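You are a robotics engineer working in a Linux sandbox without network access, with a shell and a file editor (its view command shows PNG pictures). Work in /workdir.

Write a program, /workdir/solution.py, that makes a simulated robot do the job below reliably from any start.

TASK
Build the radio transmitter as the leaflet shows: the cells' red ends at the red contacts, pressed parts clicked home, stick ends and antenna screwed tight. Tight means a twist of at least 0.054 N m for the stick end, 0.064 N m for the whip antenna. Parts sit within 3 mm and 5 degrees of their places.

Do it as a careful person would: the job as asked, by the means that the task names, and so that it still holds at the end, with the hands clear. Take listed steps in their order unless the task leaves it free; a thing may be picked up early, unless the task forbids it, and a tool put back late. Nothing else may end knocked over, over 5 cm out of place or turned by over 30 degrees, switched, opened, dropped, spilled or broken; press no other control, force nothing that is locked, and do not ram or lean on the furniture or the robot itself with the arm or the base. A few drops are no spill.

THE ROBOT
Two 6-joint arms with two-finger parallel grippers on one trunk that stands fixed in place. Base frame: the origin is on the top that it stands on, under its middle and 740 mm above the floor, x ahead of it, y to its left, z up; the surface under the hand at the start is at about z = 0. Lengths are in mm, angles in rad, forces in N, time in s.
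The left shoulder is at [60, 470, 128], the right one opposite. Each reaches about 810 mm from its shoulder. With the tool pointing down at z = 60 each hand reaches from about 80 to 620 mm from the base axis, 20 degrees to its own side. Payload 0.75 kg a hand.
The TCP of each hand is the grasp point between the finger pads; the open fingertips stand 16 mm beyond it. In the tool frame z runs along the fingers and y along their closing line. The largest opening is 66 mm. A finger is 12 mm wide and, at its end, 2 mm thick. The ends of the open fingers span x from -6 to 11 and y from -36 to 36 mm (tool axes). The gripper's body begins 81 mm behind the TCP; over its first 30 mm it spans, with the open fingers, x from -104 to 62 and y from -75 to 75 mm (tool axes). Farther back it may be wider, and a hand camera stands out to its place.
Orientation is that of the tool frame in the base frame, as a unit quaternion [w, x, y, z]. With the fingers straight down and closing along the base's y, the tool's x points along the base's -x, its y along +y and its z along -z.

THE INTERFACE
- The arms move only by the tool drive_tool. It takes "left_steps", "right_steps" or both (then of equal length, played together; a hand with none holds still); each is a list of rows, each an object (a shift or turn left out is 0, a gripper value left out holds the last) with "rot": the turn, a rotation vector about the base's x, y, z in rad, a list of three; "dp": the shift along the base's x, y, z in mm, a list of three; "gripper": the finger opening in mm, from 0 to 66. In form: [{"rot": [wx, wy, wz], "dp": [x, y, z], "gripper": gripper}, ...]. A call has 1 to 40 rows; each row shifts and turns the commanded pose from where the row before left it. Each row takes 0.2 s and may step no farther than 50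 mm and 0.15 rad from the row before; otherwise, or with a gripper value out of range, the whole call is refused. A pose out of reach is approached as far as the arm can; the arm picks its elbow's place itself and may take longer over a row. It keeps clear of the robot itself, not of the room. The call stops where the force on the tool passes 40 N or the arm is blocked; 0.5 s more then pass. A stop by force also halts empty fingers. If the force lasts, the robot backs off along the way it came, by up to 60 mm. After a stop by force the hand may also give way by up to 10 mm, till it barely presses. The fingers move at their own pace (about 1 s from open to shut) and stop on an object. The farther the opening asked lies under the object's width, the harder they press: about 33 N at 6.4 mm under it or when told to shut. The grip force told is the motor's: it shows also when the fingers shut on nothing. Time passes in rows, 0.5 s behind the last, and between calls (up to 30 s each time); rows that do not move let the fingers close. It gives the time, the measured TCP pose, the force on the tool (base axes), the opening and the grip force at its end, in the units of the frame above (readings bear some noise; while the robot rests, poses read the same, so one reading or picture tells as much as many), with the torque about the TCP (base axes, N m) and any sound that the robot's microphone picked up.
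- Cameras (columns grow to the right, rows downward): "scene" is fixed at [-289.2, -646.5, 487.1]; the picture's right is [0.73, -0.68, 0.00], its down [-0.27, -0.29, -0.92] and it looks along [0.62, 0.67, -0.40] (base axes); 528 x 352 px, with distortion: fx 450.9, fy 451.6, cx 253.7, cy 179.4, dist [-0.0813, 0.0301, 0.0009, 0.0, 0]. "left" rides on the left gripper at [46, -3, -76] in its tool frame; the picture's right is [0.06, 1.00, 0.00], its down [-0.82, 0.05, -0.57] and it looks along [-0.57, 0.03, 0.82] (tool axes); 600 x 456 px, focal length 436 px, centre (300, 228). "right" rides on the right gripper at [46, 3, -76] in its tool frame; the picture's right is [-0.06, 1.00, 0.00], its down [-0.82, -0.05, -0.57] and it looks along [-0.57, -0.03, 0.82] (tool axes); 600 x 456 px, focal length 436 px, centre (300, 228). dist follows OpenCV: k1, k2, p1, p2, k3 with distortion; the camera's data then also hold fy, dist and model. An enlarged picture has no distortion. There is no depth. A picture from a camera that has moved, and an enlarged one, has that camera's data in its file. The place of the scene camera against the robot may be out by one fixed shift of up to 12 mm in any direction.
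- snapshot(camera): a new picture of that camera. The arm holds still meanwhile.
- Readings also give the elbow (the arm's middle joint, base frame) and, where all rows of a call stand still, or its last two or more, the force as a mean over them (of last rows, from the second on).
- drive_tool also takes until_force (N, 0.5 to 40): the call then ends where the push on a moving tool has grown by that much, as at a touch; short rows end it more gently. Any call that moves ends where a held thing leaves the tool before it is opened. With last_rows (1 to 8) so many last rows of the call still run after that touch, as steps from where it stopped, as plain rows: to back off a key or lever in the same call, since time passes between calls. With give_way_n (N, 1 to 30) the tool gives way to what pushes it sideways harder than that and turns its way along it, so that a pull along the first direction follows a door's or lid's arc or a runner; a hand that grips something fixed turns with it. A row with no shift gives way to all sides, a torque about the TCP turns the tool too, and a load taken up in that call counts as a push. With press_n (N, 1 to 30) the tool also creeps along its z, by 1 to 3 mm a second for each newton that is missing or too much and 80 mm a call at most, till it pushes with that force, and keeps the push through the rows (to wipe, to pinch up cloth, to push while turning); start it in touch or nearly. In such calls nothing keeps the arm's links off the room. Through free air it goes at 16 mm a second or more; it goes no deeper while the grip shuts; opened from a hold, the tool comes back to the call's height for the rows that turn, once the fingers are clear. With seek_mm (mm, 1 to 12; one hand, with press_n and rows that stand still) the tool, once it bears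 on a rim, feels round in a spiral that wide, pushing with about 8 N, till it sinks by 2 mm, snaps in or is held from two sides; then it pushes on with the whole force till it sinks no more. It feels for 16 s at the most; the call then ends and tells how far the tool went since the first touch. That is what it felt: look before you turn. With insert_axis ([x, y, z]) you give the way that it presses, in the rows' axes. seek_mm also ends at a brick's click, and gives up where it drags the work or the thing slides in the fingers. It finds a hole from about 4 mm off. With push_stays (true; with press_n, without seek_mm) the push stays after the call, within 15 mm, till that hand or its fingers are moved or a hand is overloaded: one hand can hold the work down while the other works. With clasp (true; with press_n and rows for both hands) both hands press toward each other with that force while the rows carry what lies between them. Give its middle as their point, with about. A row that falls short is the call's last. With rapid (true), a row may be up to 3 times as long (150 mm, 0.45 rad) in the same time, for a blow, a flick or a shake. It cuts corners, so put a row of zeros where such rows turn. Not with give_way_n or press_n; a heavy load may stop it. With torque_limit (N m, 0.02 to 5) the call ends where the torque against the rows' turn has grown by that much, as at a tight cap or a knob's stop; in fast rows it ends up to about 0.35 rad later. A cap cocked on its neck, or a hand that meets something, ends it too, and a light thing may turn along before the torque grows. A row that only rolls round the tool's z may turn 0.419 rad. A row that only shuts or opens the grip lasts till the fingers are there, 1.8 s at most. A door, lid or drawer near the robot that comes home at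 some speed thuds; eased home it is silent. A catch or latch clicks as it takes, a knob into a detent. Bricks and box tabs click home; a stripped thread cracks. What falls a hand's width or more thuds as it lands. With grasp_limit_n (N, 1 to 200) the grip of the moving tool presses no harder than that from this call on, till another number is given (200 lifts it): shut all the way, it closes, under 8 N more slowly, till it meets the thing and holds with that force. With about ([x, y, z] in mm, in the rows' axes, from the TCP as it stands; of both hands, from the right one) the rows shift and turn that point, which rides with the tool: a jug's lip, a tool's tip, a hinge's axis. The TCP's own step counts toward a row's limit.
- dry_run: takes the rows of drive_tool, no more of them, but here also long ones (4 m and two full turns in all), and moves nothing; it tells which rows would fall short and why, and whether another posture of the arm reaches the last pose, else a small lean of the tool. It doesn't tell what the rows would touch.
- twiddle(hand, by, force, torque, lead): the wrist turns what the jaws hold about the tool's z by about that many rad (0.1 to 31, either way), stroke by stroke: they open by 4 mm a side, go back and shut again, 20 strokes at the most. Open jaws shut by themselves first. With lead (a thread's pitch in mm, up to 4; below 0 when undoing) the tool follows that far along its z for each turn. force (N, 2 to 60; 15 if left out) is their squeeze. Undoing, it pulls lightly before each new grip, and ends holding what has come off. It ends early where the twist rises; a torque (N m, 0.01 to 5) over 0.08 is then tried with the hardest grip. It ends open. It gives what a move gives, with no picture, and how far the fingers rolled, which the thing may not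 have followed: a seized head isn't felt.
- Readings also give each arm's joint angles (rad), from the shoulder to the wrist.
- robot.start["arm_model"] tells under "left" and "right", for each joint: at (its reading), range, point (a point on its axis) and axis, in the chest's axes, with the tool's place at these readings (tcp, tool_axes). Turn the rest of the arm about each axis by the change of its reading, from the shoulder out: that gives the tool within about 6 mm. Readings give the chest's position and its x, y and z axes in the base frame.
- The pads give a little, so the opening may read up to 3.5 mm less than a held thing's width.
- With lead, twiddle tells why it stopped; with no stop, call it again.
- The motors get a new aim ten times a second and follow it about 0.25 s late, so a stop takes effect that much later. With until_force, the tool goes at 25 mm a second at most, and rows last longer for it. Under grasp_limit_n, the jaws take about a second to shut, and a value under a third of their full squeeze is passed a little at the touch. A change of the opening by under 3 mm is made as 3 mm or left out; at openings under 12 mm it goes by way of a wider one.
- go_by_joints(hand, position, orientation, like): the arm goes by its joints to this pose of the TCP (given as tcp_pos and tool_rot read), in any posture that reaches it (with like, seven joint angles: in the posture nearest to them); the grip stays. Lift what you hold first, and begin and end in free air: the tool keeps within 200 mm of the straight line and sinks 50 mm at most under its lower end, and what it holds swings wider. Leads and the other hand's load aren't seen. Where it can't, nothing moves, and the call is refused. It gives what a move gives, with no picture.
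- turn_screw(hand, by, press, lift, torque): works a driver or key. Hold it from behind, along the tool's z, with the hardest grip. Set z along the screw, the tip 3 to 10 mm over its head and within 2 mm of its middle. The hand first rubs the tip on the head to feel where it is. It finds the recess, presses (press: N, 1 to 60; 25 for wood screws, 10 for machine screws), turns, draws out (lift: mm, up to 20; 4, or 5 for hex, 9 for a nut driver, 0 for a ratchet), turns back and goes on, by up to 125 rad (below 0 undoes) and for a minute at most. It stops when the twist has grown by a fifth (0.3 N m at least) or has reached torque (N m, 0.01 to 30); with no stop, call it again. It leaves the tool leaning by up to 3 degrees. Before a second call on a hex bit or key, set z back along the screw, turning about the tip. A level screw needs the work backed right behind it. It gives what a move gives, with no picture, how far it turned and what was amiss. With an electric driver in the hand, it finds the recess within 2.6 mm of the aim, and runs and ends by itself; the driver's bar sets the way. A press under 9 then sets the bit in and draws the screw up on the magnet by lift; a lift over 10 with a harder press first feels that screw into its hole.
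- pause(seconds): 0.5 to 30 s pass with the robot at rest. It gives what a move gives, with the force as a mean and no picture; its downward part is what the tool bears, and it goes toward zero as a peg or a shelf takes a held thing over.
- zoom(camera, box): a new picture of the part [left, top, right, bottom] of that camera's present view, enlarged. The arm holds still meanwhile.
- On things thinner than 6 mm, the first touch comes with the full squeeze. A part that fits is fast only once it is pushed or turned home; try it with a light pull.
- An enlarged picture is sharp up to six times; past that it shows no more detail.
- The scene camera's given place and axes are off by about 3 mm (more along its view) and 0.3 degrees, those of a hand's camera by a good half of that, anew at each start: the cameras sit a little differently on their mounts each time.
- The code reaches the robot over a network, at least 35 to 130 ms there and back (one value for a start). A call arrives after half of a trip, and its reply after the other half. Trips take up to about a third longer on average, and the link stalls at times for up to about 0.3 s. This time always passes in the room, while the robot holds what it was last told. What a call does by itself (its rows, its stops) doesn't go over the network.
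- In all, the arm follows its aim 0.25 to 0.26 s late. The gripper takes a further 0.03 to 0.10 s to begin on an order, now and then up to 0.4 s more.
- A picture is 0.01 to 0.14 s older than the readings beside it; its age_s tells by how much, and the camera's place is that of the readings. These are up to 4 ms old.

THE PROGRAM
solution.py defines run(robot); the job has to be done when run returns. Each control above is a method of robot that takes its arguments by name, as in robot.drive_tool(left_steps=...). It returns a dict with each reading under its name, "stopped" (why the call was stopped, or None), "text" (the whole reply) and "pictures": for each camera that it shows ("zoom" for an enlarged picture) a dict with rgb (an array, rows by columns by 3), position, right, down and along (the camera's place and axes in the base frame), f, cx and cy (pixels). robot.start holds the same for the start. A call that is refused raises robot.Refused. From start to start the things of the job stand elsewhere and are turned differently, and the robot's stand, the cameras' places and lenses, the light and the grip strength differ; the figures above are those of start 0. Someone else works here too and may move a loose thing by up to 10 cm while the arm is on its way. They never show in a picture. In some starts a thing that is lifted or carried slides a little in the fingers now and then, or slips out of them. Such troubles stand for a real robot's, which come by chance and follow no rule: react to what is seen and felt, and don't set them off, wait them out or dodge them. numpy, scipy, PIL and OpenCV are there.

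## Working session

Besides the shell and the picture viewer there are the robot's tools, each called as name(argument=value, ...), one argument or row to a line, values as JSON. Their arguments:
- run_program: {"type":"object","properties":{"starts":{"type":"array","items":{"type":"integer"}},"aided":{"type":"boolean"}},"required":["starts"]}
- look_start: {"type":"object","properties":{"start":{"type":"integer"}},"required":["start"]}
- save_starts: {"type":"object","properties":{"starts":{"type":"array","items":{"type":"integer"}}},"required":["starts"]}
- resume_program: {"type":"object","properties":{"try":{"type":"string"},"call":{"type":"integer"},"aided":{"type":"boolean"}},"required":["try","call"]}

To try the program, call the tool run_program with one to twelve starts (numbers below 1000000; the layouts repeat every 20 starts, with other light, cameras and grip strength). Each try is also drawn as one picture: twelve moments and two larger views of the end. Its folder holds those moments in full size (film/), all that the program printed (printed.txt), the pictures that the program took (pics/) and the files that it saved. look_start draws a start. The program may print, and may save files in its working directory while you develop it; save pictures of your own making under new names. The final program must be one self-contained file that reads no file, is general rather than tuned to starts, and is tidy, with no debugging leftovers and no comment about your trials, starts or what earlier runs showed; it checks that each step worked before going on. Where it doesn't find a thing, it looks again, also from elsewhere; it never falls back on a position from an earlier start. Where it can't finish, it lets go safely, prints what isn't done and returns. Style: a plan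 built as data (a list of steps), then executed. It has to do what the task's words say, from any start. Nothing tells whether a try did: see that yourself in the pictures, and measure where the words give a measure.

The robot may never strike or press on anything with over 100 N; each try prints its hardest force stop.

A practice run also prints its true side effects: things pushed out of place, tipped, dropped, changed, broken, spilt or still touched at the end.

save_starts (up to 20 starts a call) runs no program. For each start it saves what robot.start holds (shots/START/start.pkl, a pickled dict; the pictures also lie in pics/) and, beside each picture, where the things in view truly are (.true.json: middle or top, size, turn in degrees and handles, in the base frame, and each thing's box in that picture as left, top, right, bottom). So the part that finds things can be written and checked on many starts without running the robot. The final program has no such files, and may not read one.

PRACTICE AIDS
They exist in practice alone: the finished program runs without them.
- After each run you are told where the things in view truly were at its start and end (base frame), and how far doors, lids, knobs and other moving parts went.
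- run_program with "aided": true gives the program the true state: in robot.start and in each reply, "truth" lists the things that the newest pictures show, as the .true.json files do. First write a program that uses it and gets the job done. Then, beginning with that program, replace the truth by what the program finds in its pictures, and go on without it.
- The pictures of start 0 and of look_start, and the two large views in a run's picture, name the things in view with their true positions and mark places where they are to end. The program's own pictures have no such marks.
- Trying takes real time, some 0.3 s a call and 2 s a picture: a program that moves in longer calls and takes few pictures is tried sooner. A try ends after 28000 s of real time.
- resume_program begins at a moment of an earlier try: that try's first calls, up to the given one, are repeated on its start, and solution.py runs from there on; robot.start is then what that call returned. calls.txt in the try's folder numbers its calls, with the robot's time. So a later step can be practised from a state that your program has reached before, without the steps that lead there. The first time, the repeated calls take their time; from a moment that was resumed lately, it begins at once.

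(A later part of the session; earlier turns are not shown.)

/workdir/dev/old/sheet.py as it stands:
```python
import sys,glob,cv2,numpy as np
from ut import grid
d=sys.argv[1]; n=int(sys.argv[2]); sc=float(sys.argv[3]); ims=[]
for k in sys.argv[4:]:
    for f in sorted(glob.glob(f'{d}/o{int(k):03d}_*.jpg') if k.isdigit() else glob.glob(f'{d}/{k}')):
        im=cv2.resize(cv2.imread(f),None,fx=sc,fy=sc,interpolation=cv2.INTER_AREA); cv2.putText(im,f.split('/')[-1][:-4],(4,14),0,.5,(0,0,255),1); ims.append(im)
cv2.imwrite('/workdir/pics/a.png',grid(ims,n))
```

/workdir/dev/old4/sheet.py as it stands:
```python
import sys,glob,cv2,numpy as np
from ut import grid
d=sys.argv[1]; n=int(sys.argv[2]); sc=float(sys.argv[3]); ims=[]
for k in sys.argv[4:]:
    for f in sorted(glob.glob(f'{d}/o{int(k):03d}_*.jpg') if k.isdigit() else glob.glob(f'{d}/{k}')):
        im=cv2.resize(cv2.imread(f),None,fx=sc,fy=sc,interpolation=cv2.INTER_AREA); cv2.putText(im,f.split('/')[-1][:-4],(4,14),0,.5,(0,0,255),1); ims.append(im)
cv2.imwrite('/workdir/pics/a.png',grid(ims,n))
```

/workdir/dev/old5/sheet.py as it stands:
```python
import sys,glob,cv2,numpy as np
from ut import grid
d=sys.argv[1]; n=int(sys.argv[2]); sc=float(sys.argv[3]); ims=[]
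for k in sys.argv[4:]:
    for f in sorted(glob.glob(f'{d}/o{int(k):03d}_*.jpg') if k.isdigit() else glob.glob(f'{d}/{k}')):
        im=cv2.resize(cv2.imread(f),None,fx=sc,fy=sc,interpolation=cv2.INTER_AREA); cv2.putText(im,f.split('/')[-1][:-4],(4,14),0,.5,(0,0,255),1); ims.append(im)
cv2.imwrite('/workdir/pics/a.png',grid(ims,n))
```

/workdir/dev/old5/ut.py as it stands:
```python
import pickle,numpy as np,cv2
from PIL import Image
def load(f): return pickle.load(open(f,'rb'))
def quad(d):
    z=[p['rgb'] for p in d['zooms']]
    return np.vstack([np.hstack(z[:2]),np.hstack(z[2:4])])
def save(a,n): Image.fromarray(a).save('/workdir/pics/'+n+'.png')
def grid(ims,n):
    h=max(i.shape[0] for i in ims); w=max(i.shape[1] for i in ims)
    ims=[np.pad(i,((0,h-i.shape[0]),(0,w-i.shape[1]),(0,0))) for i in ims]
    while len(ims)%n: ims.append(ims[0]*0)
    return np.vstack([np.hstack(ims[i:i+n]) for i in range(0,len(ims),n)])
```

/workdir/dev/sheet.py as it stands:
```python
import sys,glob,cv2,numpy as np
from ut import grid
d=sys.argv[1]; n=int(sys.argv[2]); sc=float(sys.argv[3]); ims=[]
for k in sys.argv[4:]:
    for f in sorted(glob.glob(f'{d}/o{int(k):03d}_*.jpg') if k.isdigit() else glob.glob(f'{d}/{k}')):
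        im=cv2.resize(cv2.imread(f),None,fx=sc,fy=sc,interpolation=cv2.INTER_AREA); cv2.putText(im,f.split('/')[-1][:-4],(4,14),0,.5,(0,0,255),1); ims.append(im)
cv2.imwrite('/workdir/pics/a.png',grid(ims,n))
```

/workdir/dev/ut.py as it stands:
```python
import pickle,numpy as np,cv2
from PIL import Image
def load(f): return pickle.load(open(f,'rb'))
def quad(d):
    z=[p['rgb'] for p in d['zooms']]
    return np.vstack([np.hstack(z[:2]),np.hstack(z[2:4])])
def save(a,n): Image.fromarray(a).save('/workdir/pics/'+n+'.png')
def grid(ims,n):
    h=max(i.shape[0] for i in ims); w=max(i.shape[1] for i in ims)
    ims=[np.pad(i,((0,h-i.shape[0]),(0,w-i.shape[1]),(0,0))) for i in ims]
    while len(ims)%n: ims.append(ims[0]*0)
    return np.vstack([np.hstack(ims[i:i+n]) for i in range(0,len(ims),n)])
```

```bash
cd /workdir/dev; cat find.py; sed -n 1,200p fit.py
```

```text
from arm import *

# ---------------------------------------------------------------- finding things


class View:
    """A hand camera's picture, with the place it was taken from and what stands in its way."""

    def __init__(self, arm, points=None):
        self.picture = arm.picture(points)
        self.arm, self.read, self.blinds = arm, arm.read, arm.blinds()
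        self.data = arm.last  # dev
        VIEWS.append(0)  # dev

    @property
    def eye(self):
        return forward(self.arm.side, self.read + self.arm.bias) @ self.arm.mount

    def ground(self, height, pitch):
        """A grid on the table under what the picture shows at that height."""
        eye = self.eye
        drop = eye[2, 3] - height
        return ground_grid(eye[:3, 3] + eye[:3, 2] * drop / -eye[2, 2], 300 * drop / self.picture.f, pitch, 3)

    def colours(self, points, layer=None):
        """The colours at points in the room, and whether those are in sight."""
        seen = apply(inv(self.eye), points)
        pixels = self.picture.project(seen)
        clear = np.all((pixels > 1) & (pixels < self.picture.size - 1), axis=-1) & (seen[..., 2] > 20)
        rays = self.picture.rays(pixels[clear])
        free = np.ones(len(rays), bool)
        for solids, at in self.blinds:
            free &= first_hits(solids, at, rays)[0] < 0
        clear[clear] = free
        return self.picture.colours(pixels, layer), clear

    def fit(self, solids, guess, doubt, hold, spacing=7.0, blinds=()):
        """Fits a shape that the weights `hold` (room axes) tie to the guess."""
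        back = inv(self.eye)
        found = fit_shape(solids, back @ guess, [self.picture], doubt, (back @ guess, in_axes(hold, back)),
                          self.blinds + [(others, back @ at) for others, at in blinds], spacing)
        found.place, found.hold = self.eye @ found.at, loosen(in_axes(found.weights, self.eye), 0.4, 0.2)
        return found

    def painted(self, solids, place):
        """Whether the picture has a shape's colours where the shape would be."""
        at = inv(self.eye) @ place
        corners = self.picture.project(apply(at, np.vstack([s.points for s in solids])))
        pixels = np.dstack(np.meshgrid(*np.linspace(corners.min(0), corners.max(0), 40).T)).reshape(-1, 2)
        hits = first_hits(solids, at, self.picture.rays(pixels))[0]
        paints = np.array([s.paint.split()[0] for s in solids])[hits[hits >= 0]]
        colours = self.picture.colours(pixels[None, hits >= 0])[0]
        hues = {hue: tone(hue, colours) for hue in HUES}
        shares = [np.mean(hues[paint][paints == paint] > 0.3) if paint in HUES
                  else np.mean(np.max(list(hues.values()), axis=0)[paints == paint] < 0.6)
                  for paint in set(paints) if np.mean(paints == paint) > 0.1]
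        note("   painted", np.array(shares))  # dev
        return min(shares) > 0.3


def ground_grid(centre, half, pitch, z):
    x, y = np.meshgrid(*(c + pitch * np.arange(-int(half / pitch), int(half / pitch) + 1) for c in centre[:2]))
    return np.dstack([x, y, np.full_like(x, z)])


def stencil(solids, rest):
    """A resting shape seen from above, a pixel to the mm: each paint's mask and height, and the shape's surround."""
    corners = apply(rest, np.vstack([s.points for s in solids]))
    grid = ground_grid((0, 0), np.linalg.norm(corners[:, :2], axis=1).max() + 8, 1.0, 0.0)
    rays = grid.reshape(-1, 3) - 5000 * Z
    hits, depths = first_hits(solids, pose(-5000 * Z) @ rest, rays / np.linalg.norm(rays, axis=1, keepdims=True))
    paints = np.array([s.paint.split()[0] for s in solids] + ["none"])[hits].reshape(grid.shape[:2])
    window = cv2.dilate(np.uint8(paints != "none"), cv2.getStructuringElement(cv2.MORPH_ELLIPSE, (13, 13))) > 0
    masks = {p: paints == p for p in np.unique(paints) if p not in ("none", "blind", "grey")}
    masks = {p: m for p, m in masks.items() if m.sum() > 0.025 * window.sum()}
    return masks, {p: 5000 - float(np.median(depths[m.ravel()])) for p, m in masks.items()}, window


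def spots(views, solids, rest, period, count=4):
    """Where a shape lying as `rest` may be in the views: (score, pose), the best first.

    period: the turn after which the shape looks the same, 0 if it is round.
    """
    masks, heights, window = stencil(solids, rest)
    pitch = 3.0 if len(window) > 150 else 1.5
    middle, size = (len(window) - 1) / 2, int(len(window) / pitch) // 2 * 2 + 1
    yaws = np.arange(0, period - 0.01, math.radians(10 if len(window) > 55 else 22.5)) if period else [0.0]
    shares = {p: m.sum() ** 0.5 / sum(other.sum() ** 0.5 for other in masks.values()) for p, m in masks.items()}
    stamps = {}
    for paint, mask in masks.items():
        rim, surround = blur(mask, 1.0) - blur(mask, 2 * pitch), window & ~mask
        stamps[paint] = blur(mask / mask.sum() - surround / surround.sum(), 1.0), rim / np.abs(rim).sum()
    kernels = []
    for yaw in yaws:
        turn = pitch * rot(-Z * yaw)[:2, :2]
        warp, flags = np.c_[turn, middle - turn @ [size // 2, size // 2]], cv2.WARP_INVERSE_MAP | cv2.INTER_LINEAR
        kernels.append({p: [cv2.warpAffine(s, warp, (size, size), flags=flags) * pitch ** 2 for s in pair]
                        for p, pair in stamps.items()})
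    found = []
    for view in views:
        eye = view.eye
        grid = view.ground(min(heights.values()), pitch)
        clear = view.colours(grid + min(heights.values()) * Z)[1]
        if clear.sum() < 100:
            continue
        scores = np.zeros((len(yaws),) + clear.shape)
        for paint, height in heights.items():
            layer = np.float32(tone(paint, view.picture.rgb))
            tones = view.picture.colours(view.picture.project(apply(inv(eye), grid + height * Z)), layer)
            tones = np.float32(np.where(clear, tones, np.median(tones[clear])))
            rims = np.tanh((tones - blur(tones, 2.0)) / 0.04) * clear
            for score, kernel in zip(scores, kernels):
                area, rim = cv2.filter2D(tones, -1, kernel[paint][0]), cv2.filter2D(rims, -1, kernel[paint][1])
                score += shares[paint] * (np.tanh(area / 0.3) + rim) / 2
        found += peaks(scores * clear, grid, yaws, rest)
    return best_apart(found, count)


def peaks(scores, grid, yaws, rest):
    best = scores.max(0)
    return [(float(best[row, column]), flat(*grid[row, column], yaws[scores[:, row, column].argmax()]) @ rest)
            for row, column in np.argwhere((best >= cv2.dilate(best, np.ones((11, 11)))) & (best > 0.08))]


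def best_apart(found, count):
    kept = []
    for spot in sorted(found, key=lambda s: -s[0]):
        if len(kept) < count and all(norm(spot[1][:2, 3] - other[1][:2, 3]) > 12 for other in kept):
            kept.append(spot)
    return kept


def edge_run(light, pitch):
    """The run of the edges in a grid of brightness: complex, at twice their normal's angle, near 1 where plain."""
    slope = np.gradient(light, axis=1) + 1j * np.gradient(light, axis=0)
    return slope ** 2 / (np.abs(slope) ** 2 + (0.022 * pitch + 3 * np.median(np.abs(slope))) ** 2)


def holed(view, face, radius):
    """Whether a round hole in a plain face shows near the pose `face`, whose z stands out of that face."""
    light = np.log(view.colours(apply(face, ground_grid((0, 0), 15, 0.2, 0.0)), view.picture.raw)[0].mean(-1) + 12)
    run, points = edge_run(blur(light, 1.0), 0.2), ground_grid((0, 0), 6, 0.2, 0.0)[..., :2] @ (1, 1j)
    rim, plain = np.exp(-8 * (np.abs(points) - radius) ** 2), np.float32(np.abs(np.abs(points) - radius - 1.6) < 0.6)
    stamp = rim / rim.sum() * np.exp(2j * np.angle(points))
    score = cv2.filter2D(run.real, -1, stamp.real) + cv2.filter2D(run.imag, -1, stamp.imag) \
        - cv2.filter2D(np.abs(run), -1, plain / plain.sum())
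    note("   holed", float(score[30:-30, 30:-30].max()))  # dev
    return float(score[30:-30, 30:-30].max()) > 0.23


def fluted(view, place):
    """How plainly the side of an upright stick end shows its stripes."""
    front = heading((inv(place) @ view.eye)[:3, 3])
    angles, heights = np.meshgrid(front + np.linspace(-0.9, 0.9, 110), np.linspace(3, 16, 40))
    side = np.dstack([6 * np.cos(angles), 6 * np.sin(angles), heights])
    light = view.colours(apply(place, side), view.picture.raw)[0].mean(-1)
    ripple = light - cv2.GaussianBlur(light, (15, 1), 2.5)
    upper, lower = ripple[:20].mean(0), ripple[20:].mean(0)
    alike, power = (np.convolve(v, np.ones(16), "valid") for v in (upper * lower, upper ** 2 + lower ** 2))
    return float((alike / (power / 2 + 0.5)).mean())


def knurled_spots(views, lying, level, count):
    """Where a stick end may be. Steel has no colour, so it goes by the run of the edges: stripes, or a ring."""
    points = ground_grid((0, 0), 18, 1.0, 0.0)[..., :2] @ (1, 1j)
    yaws, stamps = np.arange(24 if lying else 1) * math.pi / 24, []
    for yaw in yaws:
        along, across = np.abs((points / np.exp(1j * yaw)).real), np.abs((points / np.exp(1j * yaw)).imag)
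        if lying:
            zones = (-0.6, (along < 9) & (across < 5.5)), (0.4, np.exp(-(along - 10) ** 2) * (across < 5)), \
                (0.3, (along > 12) & (across < 6))
        else:
            zones = (1.1, np.exp(-2 * (np.abs(points) - 5.6) ** 2)),
        turn = np.exp(2j * (yaw if lying else np.angle(points)))
        stamps.append(turn * sum(weight * zone / zone.sum() for weight, zone in zones))
    found, height = [], level + (6 if lying else 20)
    for view in views:
        light = blur(np.log(view.picture.raw.mean(-1) + 12), 0.3 + 0.25 * view.picture.f / view.eye[2, 3])
        fine = view.ground(height, 0.5)
        light = view.picture.colours(view.picture.project(apply(inv(view.eye), fine + height * Z)), light)
        run, clear = edge_run(light, 0.5), view.colours(fine[::2, ::2] + height * Z)[1]
        run = [blur(part, 0.8)[::2, ::2] * clear for part in (run.real, run.imag)]
        scores = np.array([cv2.filter2D(run[0], -1, s.real) + cv2.filter2D(run[1], -1, s.imag) for s in stamps])
        found += peaks(scores * clear, fine[::2, ::2], yaws, pose(level * Z))
    return best_apart(found, count)


def stripes(view, place):
    """Puts the place of a lying stick end right by its stripes, keeping its height. Gives it, and how striped it is."""
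    grid = ground_grid((0, 0), 16, 0.1, 6.0)
    for stage in range(4):
        pixels = view.picture.project(apply(inv(view.eye) @ place, grid))
        light = view.picture.colours(pixels, view.picture.raw).mean(-1)
        if stage % 2 == 0:
            slope = np.gradient(blur(light[100:-100, 100:-100], 1.5))
            place = place @ flat(0, 0, 0, np.angle(((slope[0] - 1j * slope[1]) ** 2).sum()) / 2)
            continue
        ripple = light - cv2.GaussianBlur(light, (1, 9), 1)
        profile = ripple[:, 100:-100].mean(1)
        row = np.convolve(np.minimum(np.abs(profile), 2.5), np.ones(127), "valid").argmax()
        ripple, profile = ripple[row:row + 127], profile[row:row + 127]
        likeness = np.clip(profile @ ripple / (profile @ profile + 1e-6), 0, 0.6) / 0.6
        column = np.convolve(likeness, np.ones(191), "valid").argmax()
        place = place @ flat(*grid[row + 63, column + 95, :2])
        grid[..., 2] += np.sqrt(np.maximum(36 - grid[..., 1] ** 2, 0))
    inside = np.abs(np.arange(len(likeness)) - column - 95) <= 95
    covered = np.convolve(np.abs(profile) > 0.4, np.ones(7), "same") > 0
    in_sight = view.colours(apply(place, grid[120:201:20, 60:261:20]))[1]
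    return place, float((likeness[inside].mean() - likeness[~inside].mean()) * covered.mean() * in_sight.mean()) ** 2
from geom import *

# ---------------------------------------------------------------- matching shapes to pictures

HUES = {"red": (1, -.6, -.4), "blue": (-.7, -.3, 1), "green": (-.6, 1, -.4), "yellow": (.55, .45, -1),
        "orange": (1, -.1, -.9)}


def blur(image, sigma):
    return cv2.GaussianBlur(np.float32(image), (0, 0), sigma)


def tone(paint, rgb):
    """How much colours look like a paint; only differences of it mean anything."""
    light = rgb.mean(-1) + 12
    if paint in HUES:
        return np.clip(rgb @ np.array(HUES[paint], np.float32) / light, -0.2, 1.0)
    return {"black": -0.6, "white": 0.6}.get(paint, 0.0) * np.log(light)


class Picture:
    def __init__(self, data):
        self.raw = data["rgb"].astype(np.float32)
        self.rgb = blur(self.raw, 0.8)
        self.f, self.middle = data["f"], np.array([data["cx"], data["cy"]])
        self.size = np.array(self.rgb.shape[1::-1])

    def project(self, points):
        """Pixels of points given in the camera's frame."""
        return self.f * points[..., :2] / np.maximum(points[..., 2:], 1.0) + self.middle

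    def rays(self, pixels):
        pixels = np.asarray(pixels, float)
        rays = np.concatenate([(pixels - self.middle) / self.f, np.ones(pixels.shape[:-1] + (1,))], -1)
        return rays / np.linalg.norm(rays, axis=-1, keepdims=True)

    def colours(self, pixels, layer=None):
        return cv2.remap(self.rgb if layer is None else layer, np.float32(pixels - 0.5), None, cv2.INTER_LINEAR,
                         borderMode=cv2.BORDER_REPLICATE)

    def creases(self):
        """1 where the picture has a sharp edge, else 0; soft shadows don't count."""
        light, scale = np.log(self.raw + 25), 0.55 + self.f / 1500
        ripple = blur(np.abs(blur(light, scale) - blur(light, 2 * scale)).max(-1), scale)
        return np.float32(ripple > 0.008 + 2.2 * np.median(ripple))


def first_hits(solids, at, rays):
    """Index and distance of the piece that each camera ray meets first (-1: none)."""
    eye = inv(at)[:3, 3]
    depths = np.array([s.span(eye, rays @ at[:3, :3])[0] for s in solids])
    return np.where(np.isfinite(depths.min(0)), depths.argmin(0), -1), depths.min(0)


def outline(solids, at, picture, blinds=(), spacing=7.0):
    """Visible outline points of a shape posed at `at` in the camera's frame.

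    Gives the points, their outward directions in the picture, and the paints inside and outside.
    blinds lists (solids, pose) of other things that may stand in the way.
    """
    eye = inv(at)[:3, 3]
    points, normals, owners = [], [], []
    for k, (a, b, beside, side) in ((k, e) for k, s in enumerate(solids) if s.paint != "blind" for e in s.edges(eye)):
        pa, pb = picture.project(apply(at, a)), picture.project(apply(at, b))
        length = np.minimum(np.linalg.norm(pb - pa, axis=1), 4000) + 1e-6
        ends = np.cumsum(length)
        along = np.arange(spacing / 2, length.sum(), spacing)
        e = np.searchsorted(ends, along)
        share = ((along - ends[e]) / length[e] + 1)[:, None]
        normal = (pb - pa)[e][:, ::-1] * (1, -1)
        normal /= np.linalg.norm(normal, axis=1, keepdims=True) + 1e-9
        outward = side * np.einsum("ij,ij->i", normal, pa[e] - picture.project(apply(at, beside)))
        points.append(a[e] + (b - a)[e] * share)
        normals.append(normal * np.sign(outward)[:, None])
        owners.append(np.full(len(e), k))
    points, normals, owners = map(np.concatenate, (points, normals, owners))
    seen = apply(at, points)
    pixels = picture.project(seen)
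    keep = (seen[:, 2] > 20) & np.all((pixels > 6) & (pixels < picture.size - 6), axis=1)
    points, normals, owners, pixels, seen = (v[keep] for v in (points, normals, owners, pixels, seen))
    far = np.linalg.norm(seen, axis=1)
    rays = picture.rays(pixels[None] + np.array([-0.3, 0.3, -2.0, 2.0])[:, None, None] * normals).reshape(-1, 3)
    hits = first_hits(solids, at, rays)[0].reshape(4, -1)
    paints = np.array([s.paint for s in solids] + ["none"])[hits]
    sliver = (paints[1] != paints[3]) & (paints[0] != "orange")  # the module's edge stands out even beside a sliver
    keep = (hits[0] == owners) & (paints[0] == paints[2]) & ~sliver
    keep &= (paints[0] != paints[1]) & (paints[1] != "blind")
    for others, where in blinds:
        keep &= np.all(first_hits(others, where, rays[2 * len(far):])[1].reshape(2, -1) > far - 1, axis=0)
    return points[keep], normals[keep], paints[0][keep], paints[1][keep]


def match(picture, pixels, normals, inside, outside, reach):
    """The edge that suits each outline point best within reach: its distance in pixels and its strength."""
    step = max(1.0, reach / 24)
    count = int(reach / step) + 4
    along = np.arange(-count, count + 1) * step
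    grid = pixels[:, None] + along[None, :, None] * normals[:, None]
    beside = normals[:, None, ::-1] * (1.2, -1.2)
    colours = (picture.colours(grid) + picture.colours(grid + beside) + picture.colours(grid - beside)) / 3
    change = np.linalg.norm(colours[:, 2:] - colours[:, :-2], axis=2)
    before, here, after = change[:, :-2], change[:, 1:-1], change[:, 2:]
    strength = np.zeros_like(here)
    for paints in set(zip(inside, outside)):
        rows = (inside == paints[0]) & (outside == paints[1])
        near, far = (paint.split()[0] for paint in paints)
        tones = tone(near, colours[rows]) - tone(far, colours[rows])
        light = tone("white", colours[rows])
        either_way = 2 if near in (far, "steel") else 0.5 if far == "steel" else 0
        strength[rows] = tones[:, :-4] - tones[:, 4:] + either_way * np.abs(light[:, :-4] - light[:, 4:])
    strength = np.where((here >= before) & (here > after) & (here > 3), np.clip(strength, 0, 0.8), 0)
    best = (np.sqrt(strength) * np.exp(-(along[2:-2] / reach) ** 2)).argmax(1)
    pick = np.arange(len(best)), best
    bend = np.minimum(before[pick] + after[pick] - 2 * here[pick], -1e-6)
    fine = np.clip(0.5 * (before[pick] - after[pick]) / bend, -0.5, 0.5)
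    return along[2:-2][best] + fine * step, strength[pick]


def spread(shift, turn):
    """Weights that hold a pose to within shift (mm) and turn (degrees), each one number or three."""
    return np.diag(1 / np.r_[np.ones(3) * shift, np.radians(np.ones(3) * turn)] ** 2)


def loosen(weights, shift, turn):
    return np.linalg.inv(np.linalg.inv(weights) + np.linalg.inv(spread(shift, turn)))


def in_axes(weights, t):
    """The same weights, told in the axes that the pose t is given in."""
    axes = np.kron(np.eye(2), t[:3, :3])
    return axes @ weights @ axes.T


class Fit:
    """A shape's pose in the camera's frame, with how much of its outline the pictures bear out."""

    def __init__(self, at, share, count, weights):
        self.at, self.share, self.count, self.weights = at, share, count, weights


def fit_shape(solids, guess, pictures, doubt=4.0, prior=None, blinds=(), spacing=7.0):
    """Moves a shape from the guess till its outline lies on the pictures' edges.

    doubt: how far off the guess may be, in mm. prior: (pose, weights) in the camera's frame.
    """
    at = guess
    anchor, hold = prior or (guess, spread(15, 10))
    share, count, weights = 0.0, 0, hold
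    for stage in range(12):
        distance = max(norm(apply(at, solids[0].centre)), 40)
        reaches = [max(2.5, doubt * 0.55 ** stage * p.f / distance) for p in pictures]
        rows = []
        for picture, reach in zip(pictures, reaches):
            points, normals, inside, outside = outline(solids, at, picture, blinds, spacing * (1 if reach < 6 else 1.5))
            if len(points):
                pixels = picture.project(apply(at, points))
                shift, strength = match(picture, pixels, normals, inside, outside, reach)
                edge = (pixels + shift[:, None] * normals - picture.middle) / picture.f
                rows.append(np.c_[points, normals, edge, np.minimum(strength / 0.3, 1) * (strength > 0.04),
                                  np.tile([picture.f, reach], (len(points), 1))])
        if not rows or sum(map(len, rows)) < 8:
            return Fit(at, 0.0, 0, hold)
        rows = np.vstack(rows)
        points, normals, edge, trust, f, reach = rows[:, :3], rows[:, 3:5], rows[:, 5:7], *rows[:, 7:].T
        for scale in (1.0, 0.6, 0.4, 0.3):
            seen = apply(at, points)
            plane = seen[:, :2] / seen[:, 2:]
            miss = f * np.einsum("ij,ij->i", normals, edge - plane)
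            slope = np.c_[normals, -np.einsum("ij,ij->i", normals, plane)] * (f / seen[:, 2])[:, None]
            jacobian = np.c_[slope, np.cross(seen - at[:3, 3], slope)]
            weight = trust / (1 + (miss / (reach * scale)) ** 2) ** 2 / (0.8 * reach) ** 2
            weights = jacobian.T @ (jacobian * weight[:, None]) + hold
            at = nudge(at, np.linalg.solve(weights, jacobian.T @ (weight * miss) + hold @ offset(at, anchor)))
        good = (trust > 0.15) & (np.abs(miss) < 1.0 + f / 1500)
        share, count = float(good.mean()), int(good.sum())
        if max(reaches) <= 2.5:
            break
    return Fit(at, share, count, weights)
```

```bash
cd /workdir/dev; cat parts.py; sed -n '/first stick end/,$p' ../runs/067_start159/log.txt | cut -c1-220 | head -80
```

```text
from find import *

# ---------------------------------------------------------------- the kit's parts


def pinch(point, turn):
    """The tool's pose that has the point between the fingertips."""
    return pose(point - turn @ (3, 0, 16), turn)


def laid(solids, axle, foot):
    """A shape on its side, its foot toward x."""
    return [solid.moved(pose((foot, 0, axle), rot(-Y * math.pi / 2))) for solid in solids]


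class Kind:
    """A sort of part.

    side: the arm on whose side it is laid out. period: the turn after which it is the same again (0: round).
    grips: (the point between the fingertips, the width there, the azimuths that the hand may have).
    entry: how far above its place it meets its seat. rest: how it lies on a flat top.
    axle: the height of its axis, if it lies on its side; foot: how far along that axis its foot is. beyond: how far
    its middle should lie beyond the fingers, seen from the hand's camera, for the best view of it and of its seat.
    facing: the side of the case where that camera should be, if the part hides the case from elsewhere.
    """

    proof, likeness = 0.55, 1.0  # the share of its outline that proves it; the score it has among spots

    def __init__(self, name, solids, side, period, grips, entry, leans=(0, 0.25, -0.25), rest=np.eye(4), axle=0.0,
                 foot=0.0, beyond=0.0, facing=np.zeros(3)):
        self.name, self.solids, self.side, self.period, self.grips = name, solids, side, period, grips
        self.entry, self.leans, self.rest, self.axle, self.foot, self.beyond = entry, leans, rest, axle, foot, beyond
        self.facing, self.points = facing, cloud(solids)
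        low, high = self.points.min(0), self.points.max(0)
        self.corners = np.array(list(product(*zip(low, high))))
        self.radius, self.height = float(np.linalg.norm(self.points[:, :2], axis=1).max()), high[2]

    def spots(self, views, count, level=0.0):
        return spots(views, self.solids, raised(self.rest, level), self.period, count)

    def fit(self, view, guess, doubt, hold):
        found = view.fit(self.solids, guess, doubt, hold)
        found.place = self.level(found.place)
        return found

    def grasps(self):
        """The TCP's poses in the part's frame, each with the width that the fingers meet."""
        for point, width, azimuths in self.grips:
            for turn in (grip_turn(azimuth, lean) for azimuth in azimuths for lean in self.leans):
                yield pinch(point, turn), width

    def box(self, place, border):
        """Points that frame the part at a place, with a border round it."""
        return np.vstack([apply(place, self.corners) + (x, y, 0) for x in (-border, border) for y in (-border, border)])

    def level(self, place):
        """The same place for a part that rolls on its axle, with its z as upright as can be."""
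        if not self.axle:
            return place
        x = place[:3, 0]
        y = unit(np.cross(Z, x))
        return pose(apply(place, self.axle * Z) - self.axle * np.cross(x, y), np.c_[x, y, np.cross(x, y)])

    def jogs(self, place):
        """Places close to one, shifted and tipped about the part's middle."""
        middle = pose(self.corners.mean(0))
        for way, shift, tip in product((X, Y), (-5, 0, 5), (-0.22, 0, 0.22)):
            yield place @ middle @ pose(shift * way, rot(tip * np.cross(Z, way))) @ inv(middle)

    def turns(self):
        return [flat(0, 0, 0, yaw) for yaw in np.arange(0, 6.28, self.period or math.pi / 8)]


class Knurled(Kind):
    """A stick end, upright or lying; it is found by its edges and stripes."""

    @property
    def proof(self):
        return 0.5 if self.axle else 0.3

    @property
    def likeness(self):
        return 0.5 if self.axle else 0.8

    def spots(self, views, count, level=0.0):
        return knurled_spots(views, bool(self.axle), level, count)

    def fit(self, view, guess, doubt, hold):
        if not self.axle:
            return super().fit(view, guess, doubt, hold)
        place, striped = stripes(view, guess)
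        outlined = view.fit(self.solids, place, 1, spread((1, 1, 3), (0.5, 0.5, 2))).share
        found = Fit(inv(view.eye) @ place, math.sqrt(striped * outlined), 100, hold)
        found.place, found.hold = place, hold
        return found


class Toppled(Kind):
    """A square part on its side, where a fall may leave it."""

    likeness = 2.0

    def level(self, place):
        return place


class Part:
    """A part that has been found: its place in the room, and its pose in the hand while it is held."""

    def __init__(self, kind, place, hold):
        self.kind, self.solids, self.corners = kind, kind.solids, kind.corners
        self.place, self.hold, self.around = place, hold, np.zeros((0, 3))
        self.in_hand = self.width = self.seat = None
        self.pinched = None  # the point of it that the fingertips shut on
        self.turned, self.stops, self.tight = 0.0, [], False  # how its screwing has gone


ALONG, ACROSS, ROUND = (0, math.pi), (math.pi / 2, -math.pi / 2), np.arange(16) * math.pi / 8
CASE_FLOOR, CASE_SHELL = case_floor(), case_shell()
WALL_GRIPS = [((0, -64.5, 19), 3, ALONG), ((-28, 64.5, 19), 3, ALONG), ((28, 64.5, 19), 3, ALONG)]
BUTTON = (0, 20, 46)
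BOSS_GRIPS = [((0, 3, 36), 24, ACROSS)]
CELL = Kind("cell", CELL_SHAPE, "right", 2 * math.pi, [((x, 0, 4), 17.7, ALONG) for x in range(-27, 28, 3)], 16,
            axle=9, beyond=6)
MODULE = Kind("radio module", MODULE_SHAPE, "left", math.pi, [((0, y, 9), 26.1, ACROSS) for y in (-9, 0, 9)]
              + [((x, 0, 10), 34.1, ALONG) for x in (-6, 0, 6)], 5)
RED, BLUE = (Kind(paint + " gimbal", gimbal_shape(paint), "right", math.pi / 2,
                  [((0, 0, 11.5), 45.8, ALONG + ACROSS)], 8) for paint in ("red", "blue"))
PLATE = Kind("face plate", plate_shape(), "left", 2 * math.pi, [((0, 3, 6), 24, ACROSS)], 8, rest=pose(8 * Z), facing=Y)
SCREEN = Kind("screen", SCREEN_SHAPE, "left", math.pi, [((x, 0, 7.3), 29.8, ALONG) for x in range(-21, 22, 7)]
              + [((0, 0, 7.3), 58, ACROSS)], 4)
KNOB = Kind("trim knob", KNOB_SHAPE, "right", 0, [((0, 0, 4), 17, ROUND)], 9)
STICK = Knurled("stick end", STICK_SHAPE, "right", 0, [((0, 0, 7), 12, ROUND)], 9, (0,))
ANTENNA = Kind("whip antenna", ANTENNA_SHAPE, "right", 0, [((0, 0, 3.5), 15.3, ROUND)], 8, (0,))
PUSH_POINTS = {CELL: [(x, 0, 17.6) for x in (0, -20, 20)], MODULE: [(0, 0, 17.75)], PLATE: [(0, 0, 16.2)],
               SCREEN: [(x, 0, 11.9) for x in (0, -16, 16)], KNOB: [(0, 0, 15)]}
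BORES = {STICK.name: 2.2, KNOB.name: 2.9}
UPTURNED = {kind: Kind(kind.name, [kind.solids[0].moved(pose(Z * kind.height, rot(X * math.pi)))], "right", 0,
                       kind.grips, 0) for kind in (STICK, KNOB)}
LYING = {
    STICK: Knurled(STICK.name, laid([lathe([(5.95, 0.5), (5.95, 19.5)], "steel", sides=40)], 6, 10), "right", math.pi,
                   [((x, 0, 3), 12, ALONG) for x in (-5, 0, 5)]
                   + [((0, y, 3), 20, ACROSS) for y in (-4.5, -2.5, 0, 2.5, 4.5)], 0, axle=6, foot=10),
    KNOB: Kind(KNOB.name, laid([lathe([(8.5, 0.3), (8.5, 14.7)], "yellow", sides=48)], 8.5, 7.5), "right", math.pi,
               [((0, 0, 4), 17, ALONG)] + [((0, y, 4), 15, ACROSS) for y in (-4, 0, 4)], 0, axle=8.5, foot=7.5),
    ANTENNA: Kind(ANTENNA.name, laid(ANTENNA_SHAPE, 7.65, 25), "right", 2 * math.pi,
                  [((x, 0, 3.5), 11, ALONG) for x in (0, -10, -20)], 0, axle=7.65, foot=25),
    **{kind: Toppled(kind.name, laid(kind.solids, 22.9, 10.4), "right", 2 * math.pi,
                     [((0, 0, z), 45.8, ALONG) for z in (21, 30)], 0, axle=22.9, foot=10.4) for kind in (RED, BLUE)},
}
===== first stick end real 703 cpu 44 sim 640.4 MB 326
STATE 12 call 566
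candidates 0.0 [(np.float64(0.73), 0.0, array([ 427., -339.])), (np.float64(0.54), 0.0, array([ 353., -211.])), (np.float64(1.17), 6, array([ 362., -194.])), (np.float64(1.11), 6, array([ 341., -224.]))]
inspect stick end 6 [ 362.06 -193.87    3.  ] [ 0.91  0.03  0.54  0.5   0.9   0.85 -0.03  0.42  0.49  0.84] 0.91 100 [ 363.31 -193.17    3.  ] [  0.     0.   168.92]
      pic 93
   painted [1.]
      pic 94
   holed 0.44
TROUBLE first stick end the stick end has moved 
case? right 0.64 0.93 204 [254.3  -20.36   0.04] -178.57
candidates 0.0 [(np.float64(0.83), 0.0, array([ 428., -339.])), (np.float64(1.21), 6, array([ 363., -194.])), (np.float64(1.1), 6, array([ 341., -224.]))]
inspect stick end 6 [ 362.87 -193.51    3.  ] [ 0.9   0.    0.53  0.53  0.9   0.84 -0.06  0.49  0.49  0.84] 0.9 100 [ 363.3  -193.39    3.  ] [  0.     0.   168.95]
      pic 95
   painted [1.]
      pic 96
   holed 0.48
TROUBLE first stick end the stick end has moved 
case? right 0.65 0.93 207 [254.11 -20.46   0.03] -178.53
candidates 0.0 [(np.float64(0.73), 0.0, array([ 428., -340.])), (np.float64(1.14), 6, array([ 363., -193.])), (np.float64(1.09), 6, array([ 341., -221.]))]
inspect stick end 6 [ 362.56 -193.06    3.  ] [ 0.92  0.01  0.5   0.44  0.89  0.86 -0.05  0.53  0.38  0.83] 0.92 100 [ 363.24 -193.84    3.  ] [  0.     0.   168.94]
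      pic 97
   painted [1.]
      pic 98
   holed 0.46
TROUBLE first stick end the stick end has moved 
case? right 0.64 0.94 207 [254.29 -20.43   0.1 ] -178.55
candidates 0.0 [(np.float64(0.76), 0.0, array([ 428., -339.])), (np.float64(1.17), 6, array([ 362., -194.])), (np.float64(1.1), 6, array([ 341., -223.]))]
inspect stick end 6 [ 362.13 -193.88    3.  ] [ 0.94  0.04  0.57  0.49  0.94  0.88 -0.02  0.43  0.51  0.88] 0.94 100 [ 363.31 -193.57    3.  ] [  0.    0.  168.9]
      pic 99
   painted [1.]
      pic 100
   holed 0.44
TROUBLE first stick end the stick end has moved 
case? right 0.63 0.95 210 [254.08 -20.16   0.09] -178.59
candidates 0.0 [(np.float64(0.72), 0.0, array([ 427., -339.])), (np.float64(0.59), 0.0, array([ 353., -211.])), (np.float64(1.18), 6, array([ 362., -194.])), (np.float64(1.09), 6, array([ 342., -220.]))]
inspect stick end 6 [ 362.21 -193.69    3.  ] [0.94 0.22 0.51 0.32 0.94 0.88 0.16 0.49 0.5  0.88] 0.94 100 [ 363.25 -193.51    3.  ] [  0.     0.   168.93]
      pic 101
   painted [1.]
      pic 102
   holed 0.46
TROUBLE first stick end the stick end has moved 
case? right 0.62 0.95 210 [254.11 -20.15   0.19] -178.53
candidates 0.0 [(np.float64(0.79), 0.0, array([ 427., -339.])), (np.float64(1.13), 6, array([ 362., -194.])), (np.float64(1.12), 6, array([ 341., -225.]))]
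inspect stick end 6 [ 362.27 -193.56    3.  ] [ 0.91  0.01  0.5   0.51  0.92  0.85 -0.05  0.5   0.38  0.86] 0.92 100 [ 363.19 -193.54    3.  ] [  0.     0.   168.99]
      pic 103
   painted [1.]
      pic 104
   holed 0.46
TROUBLE first stick end the stick end has moved 
===== end real 837 cpu 65 sim 767.0
```

```bash
cd /workdir/dev; ls ../runs/067_start159 | head -30; ls ../runs/067_start159 | grep -E "09[3-6]"; cat devtools.py | head -80; grep -h "^ends" ../runs/06*/log.txt ../runs/05*/log.txt | wc -l;  grep -h "^ends" ../runs/06*/log.txt ../runs/05*/log.txt | head -70
```

```text
c028.png
c036.png
c045.png
c062.png
c070.png
c079.png
c088.png
c096.png
c108.png
c117.png
c125.png
c137.png
c146.png
c155.png
c164.png
c173.png
c182.png
calls.txt
film
film.png
log.txt
o001_hover.jpg
o002_inspect.jpg
o003_hover.jpg
o004_hand.jpg
o005_case.jpg
o006_hand.jpg
o007_case.jpg
o008_case.jpg
o009_set.jpg
c096.png
o093_inspect.jpg
o094_end.jpg
o095_inspect.jpg
o096_end.jpg
def save_overlay(view, solids, found, tag, n=[0]):  # dev
    if not LOG: return  # dev
    pic = view.picture; im = view.data["rgb"].copy(); n[0] += 1  # dev
    P, N, a, b = outline(solids, found.at, pic, view.blinds, 5)  # dev
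    if len(P):  # dev
        px = pic.project(apply(found.at, P)); sh, st = match(pic, px, N, a, b, 2.5)  # dev
        for p, s, t in zip(px, sh, st): cv2.circle(im, (int(p[0]), int(p[1])), 1, (0, 255, 255) if (t > 0.05 and abs(s) < 1.0 + pic.f / 1500) else (255, 0, 255), -1)  # dev
    cv2.imwrite("o%03d_%s.jpg" % (n[0], tag), im[..., ::-1]); note("      pic", n[0])  # dev
class Counted:  # dev
    t = 0  # dev
    def __init__(s, robot): s.r, s.n, s.start, s.Refused, s.last = robot, 0, robot.start, robot.Refused, robot.start  # dev
    def __getattr__(s, name):  # dev
        def call(**k):  # dev
            s.n += 1; s.last = getattr(s.r, name)(**k); s.t = s.last.get("time", s.t)  # dev
            for side in "left", "right":  # dev
                rows = k.get(side + "_steps")  # dev
                if rows: print(s.n, "line", LOG[0].tell(), side, len(rows), "dp", sum(np.array(r.get("dp", (0, 0, 0.))) for r in rows), "rot", sum(np.array(r.get("rot", (0, 0, 0.))) for r in rows) * 57.3, {a: b for a, b in k.items() if "steps" not in a and a != "about"}, "->", s.last[side + "_tcp_pos"], s.last[side + "_contact_force"], s.last[side + "_joint angles"], s.t, file=open("rows.txt", "a"))  # dev
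            return s.last  # dev
        return call  # dev
def dump_state(b, tag, **more):  # dev
    if not LOG: return  # dev
    import io  # dev
    names = {id(v): k for k, v in globals().items() if isinstance(v, Kind)}; names[id(b.left.robot)] = "ROBOT"; names.update({id(v): "LY " + names[id(k)] for k, v in LYING.items()}); names.update({id(v): 'UP' for v in UPTURNED.values()})  # dev
    class P(pickle.Pickler):  # dev
        def persistent_id(s, o): return names.get(id(o)) or ("class " + o.__name__ if isinstance(o, type) and o.__name__ in globals() and o.__module__ == Kind.__module__ else None)  # dev
        def reducer_override(s, o):  # dev
            if type(o).__module__ == Kind.__module__ and not callable(o): return object.__new__, (type(o),), {k: v for k, v in o.__dict__.items() if k not in ("reply", "last", "data")}  # dev
            return NotImplemented  # dev
    keep = [(v, v.picture) for v in b.left.views+b.right.views]  # dev
    for v in b.left.views+b.right.views: v.picture = dict(rgb=np.uint8(v.picture.raw), f=v.picture.f, cx=v.picture.middle[0], cy=v.picture.middle[1])  # dev
    with open("state_%s.pkl" % tag, "wb") as f: P(f).dump((b, more))  # dev
    for v, p in keep: v.picture = p  # dev
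    note("STATE", tag, "call", b.left.robot.n)  # dev
def load_state(robot, path):  # dev
    class U(pickle.Unpickler):  # dev
        def persistent_load(s, k): return robot if k == "ROBOT" else LYING[globals()[k[3:]]] if k.startswith("LY ") else globals()[k.split()[-1]]  # dev
    b, more = U(open(path, "rb")).load()  # dev
    for v in b.left.views+b.right.views: v.data = v.picture; v.picture = Picture(v.picture)  # dev
    for a in b.arms: a.reply = robot.start  # dev
    b.forget()  # dev
    return b, more  # dev
def true_yaw(arm, part, case):  # dev
    if "truth" not in arm.robot.last: return ""  # dev
    things = arm.robot.snapshot(camera=arm.side)["truth"]; at = (case @ part.seat)[:2, 3]  # dev
    own = [x for x in things if part.kind.name in x["name"] and norm(np.array(x["centre"][:2]) - at) < 25]; base = [x for x in things if "case" in x["name"]] or [x for x in things if x["name"] == "face plate"]  # dev
    return "YAW %s %s" % (own[0]["yaw"], base[0]["yaw"]) if own and base else "YAW ? ?"  # dev
189
ends [2, 1] [ 251.02 -263.96    4.91] 43.93
ends [2, 1] [ 257.75 -199.39    4.79] 89.85
ends [-1, -2] [ 298.51 -284.37    3.88] 121.37
ends [2] [ 320.62 -163.21    6.82] -4.33
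ends [2, 1] [ 273.83 -251.21    6.18] 90.58
ends [-1, -2] [ 336.59 -254.2     4.93] 62.39
ends [2, 1] [ 310.33 -306.03    5.72] 112.29
ends [2, 1] [ 252.51 -235.26    4.47] 152.95
ends [2] [ 294.47 -272.02    3.64] -1.02
ends [-1, -2] [ 302.91 -292.28    3.71] 135.52
ends [-1, -2] [ 223.95 -119.25    0.  ] 1.17
ends [-1, -2] [ 329.66 -253.2     4.75] 90.06
ends [-1, -2] [ 323.97 -233.61    6.32] 46.19
ends [2, 1] [ 329.59 -289.57    5.55] 89.84
ends [2, 1] [ 305.87 -114.29    0.2 ] 10.88
ends [2] [ 345.86 -232.64    5.58] 0.07
ends [-1, -2] [ 342.66 -221.07    5.09] 102.76
ends [-1, -2] [ 329.4  -269.32    4.93] 90.65
ends [-1, -2] [ 273.41 -211.68    5.93] 44.79
ends [2, 1] [ 313.04 -268.74    3.56] -90.12
ends [2, 1] [ 355.04 -113.35    0.  ] 26.21
ends [-1, -2] [ 327.44 -272.7     5.01] 89.74
ends [2] [ 358.75 -135.5     4.99] 87.73
ends [-1, -2] [ 375.8  -206.18    3.92] 66.61
ends [-1, -2] [ 222.94 -180.18    2.42] 0.38
ends [2, 1] [ 355.01 -127.15    5.31] 84.65
ends [-1, -2] [ 219.72 -173.93    0.  ] 113.03
ends [-1, -2] [ 221.71 -180.33    1.61] -0.72
ends [2, 1] [ 250.81 -265.06    4.27] 43.88
ends [2] [ 328.48 -235.06    4.66] -0.34
ends [-1, -2] [ 297.87 -285.37    4.76] 121.4
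ends [2] [ 319.71 -162.68    6.93] -4.46
ends [2, 1] [ 275.62 -249.99    6.89] 90.43
ends [-1, -2] [ 336.51 -253.16    5.65] 62.22
ends [2, 1] [ 275.87 -251.5     5.1 ] 90.48
ends [2, 1] [ 346.41 -159.49    5.64] 92.79
ends [2, 1] [ 329.06 -271.23    5.31] -0.03
ends [2, 1] [ 287.85 -111.9     0.  ] 12.52
ends [-1, -2] [ 311.82 -270.34    4.11] 90.16
ends [2, 1] [ 254.   -235.44    4.38] 152.85
ends [2] [ 312.28 -287.79    0.  ] -0.21
ends [-1, -2] [ 227.3  -118.97    0.  ] 6.04
ends [-1, -2] [ 275.59 -251.7     4.64] 89.9
ends [2, 1] [ 312.12 -289.03    4.74] -0.26
ends [-1, -2] [ 323.65 -233.09    6.15] 46.16
ends [2] [ 330.26 -288.93    6.06] 89.3
ends [2, 1] [ 305.06 -113.59    0.  ] 10.85
ends [-1, -2] [ 330.67 -290.29    5.88] 89.89
ends [-1, -2] [ 343.2  -220.77    4.42] 102.71
ends [-1, -2] [ 330.14 -287.93    4.69] 89.08
ends [-1, -2] [ 273.75 -212.29    5.77] 44.97
ends [2, 1] [ 384.69 -431.63    0.65] -179.94
ends [2, 1] [ 356.04 -113.73    0.  ] 26.14
ends [2, 1] [ 360.13 -134.97    4.78] 87.97
ends [-1, -2] [ 377.39 -205.99    3.83] 66.98
ends [2, 1] [ 221.56 -180.75    0.  ] 179.99
ends [-1, -2] [ 291.63 -232.85    5.84] 116.3
ends [-2] [ 312.34 -287.56    7.98] 112.83
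ends [2] [ 340.46 -163.18    5.79] 83.11
ends [2] [ 310.75 -287.08    0.  ] 0.64
ends [2] [ 310.52 -287.9     6.01] 1.04
ends [2] [ 327.12 -151.57    0.76] 62.02
ends [2] [ 326.78 -151.33    5.97] 62.07
ends [-1, -2] [ 308.04 -127.77    0.12] -0.45
ends [2] [ 309.66 -270.8     3.34] 67.78
ends [-1, -2] [ 274.42 -208.83    0.  ] 128.83
ends [2] [ 363.75 -400.67    0.  ] -44.83
ends [-1, -2] [ 344.85 -223.2     5.01] 63.32
ends [-1, -2] [ 311.09 -269.29    5.05] -90.02
ends [-1, -2] [ 261.27 -212.39    4.27] 164.72
```

```bash
cd /workdir/dev; python3 sheet.py ../runs/067_start159 2 1.0 93 94 95 96; ls ../runs/067_start159/pics | tail -30; grep -h -B6 "stick end has moved\|knob has moved" ../runs/0[56]*/log.txt | grep -c holed; grep -l "has moved" ../runs/0[56]*/log.txt
```

```text
689_right.json
689_right.png
691_right.json
691_right.png
693_right.json
693_right.png
696_right.json
696_right.png
698_zoom.json
698_zoom.png
700_zoom.json
700_zoom.png
703_right.json
703_right.png
705_right.json
705_right.png
707_right.json
707_right.png
709_right.json
709_right.png
711_right.json
711_right.png
713_right.json
713_right.png
715_right.json
715_right.png
717_zoom.json
717_zoom.png
719_zoom.json
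719_zoom.png
14
../runs/050_start73/log.txt
../runs/050_start75/log.txt
../runs/050_start85/log.txt
../runs/052_start99/log.txt
../runs/055_start109/log.txt
../runs/056_start105/log.txt
../runs/058_start116/log.txt
../runs/058_start122/log.txt
../runs/058_start123/log.txt
../runs/059_start115/log.txt
../runs/061_start125/log.txt
../runs/061_start126/log.txt
../runs/061_start130/log.txt
../runs/065_start147/log.txt
../runs/065_start148/log.txt
../runs/067_start155/log.txt
../runs/067_start157/log.txt
../runs/067_start159/log.txt
../runs/067_start160/log.txt
../runs/067_start162/log.txt
```

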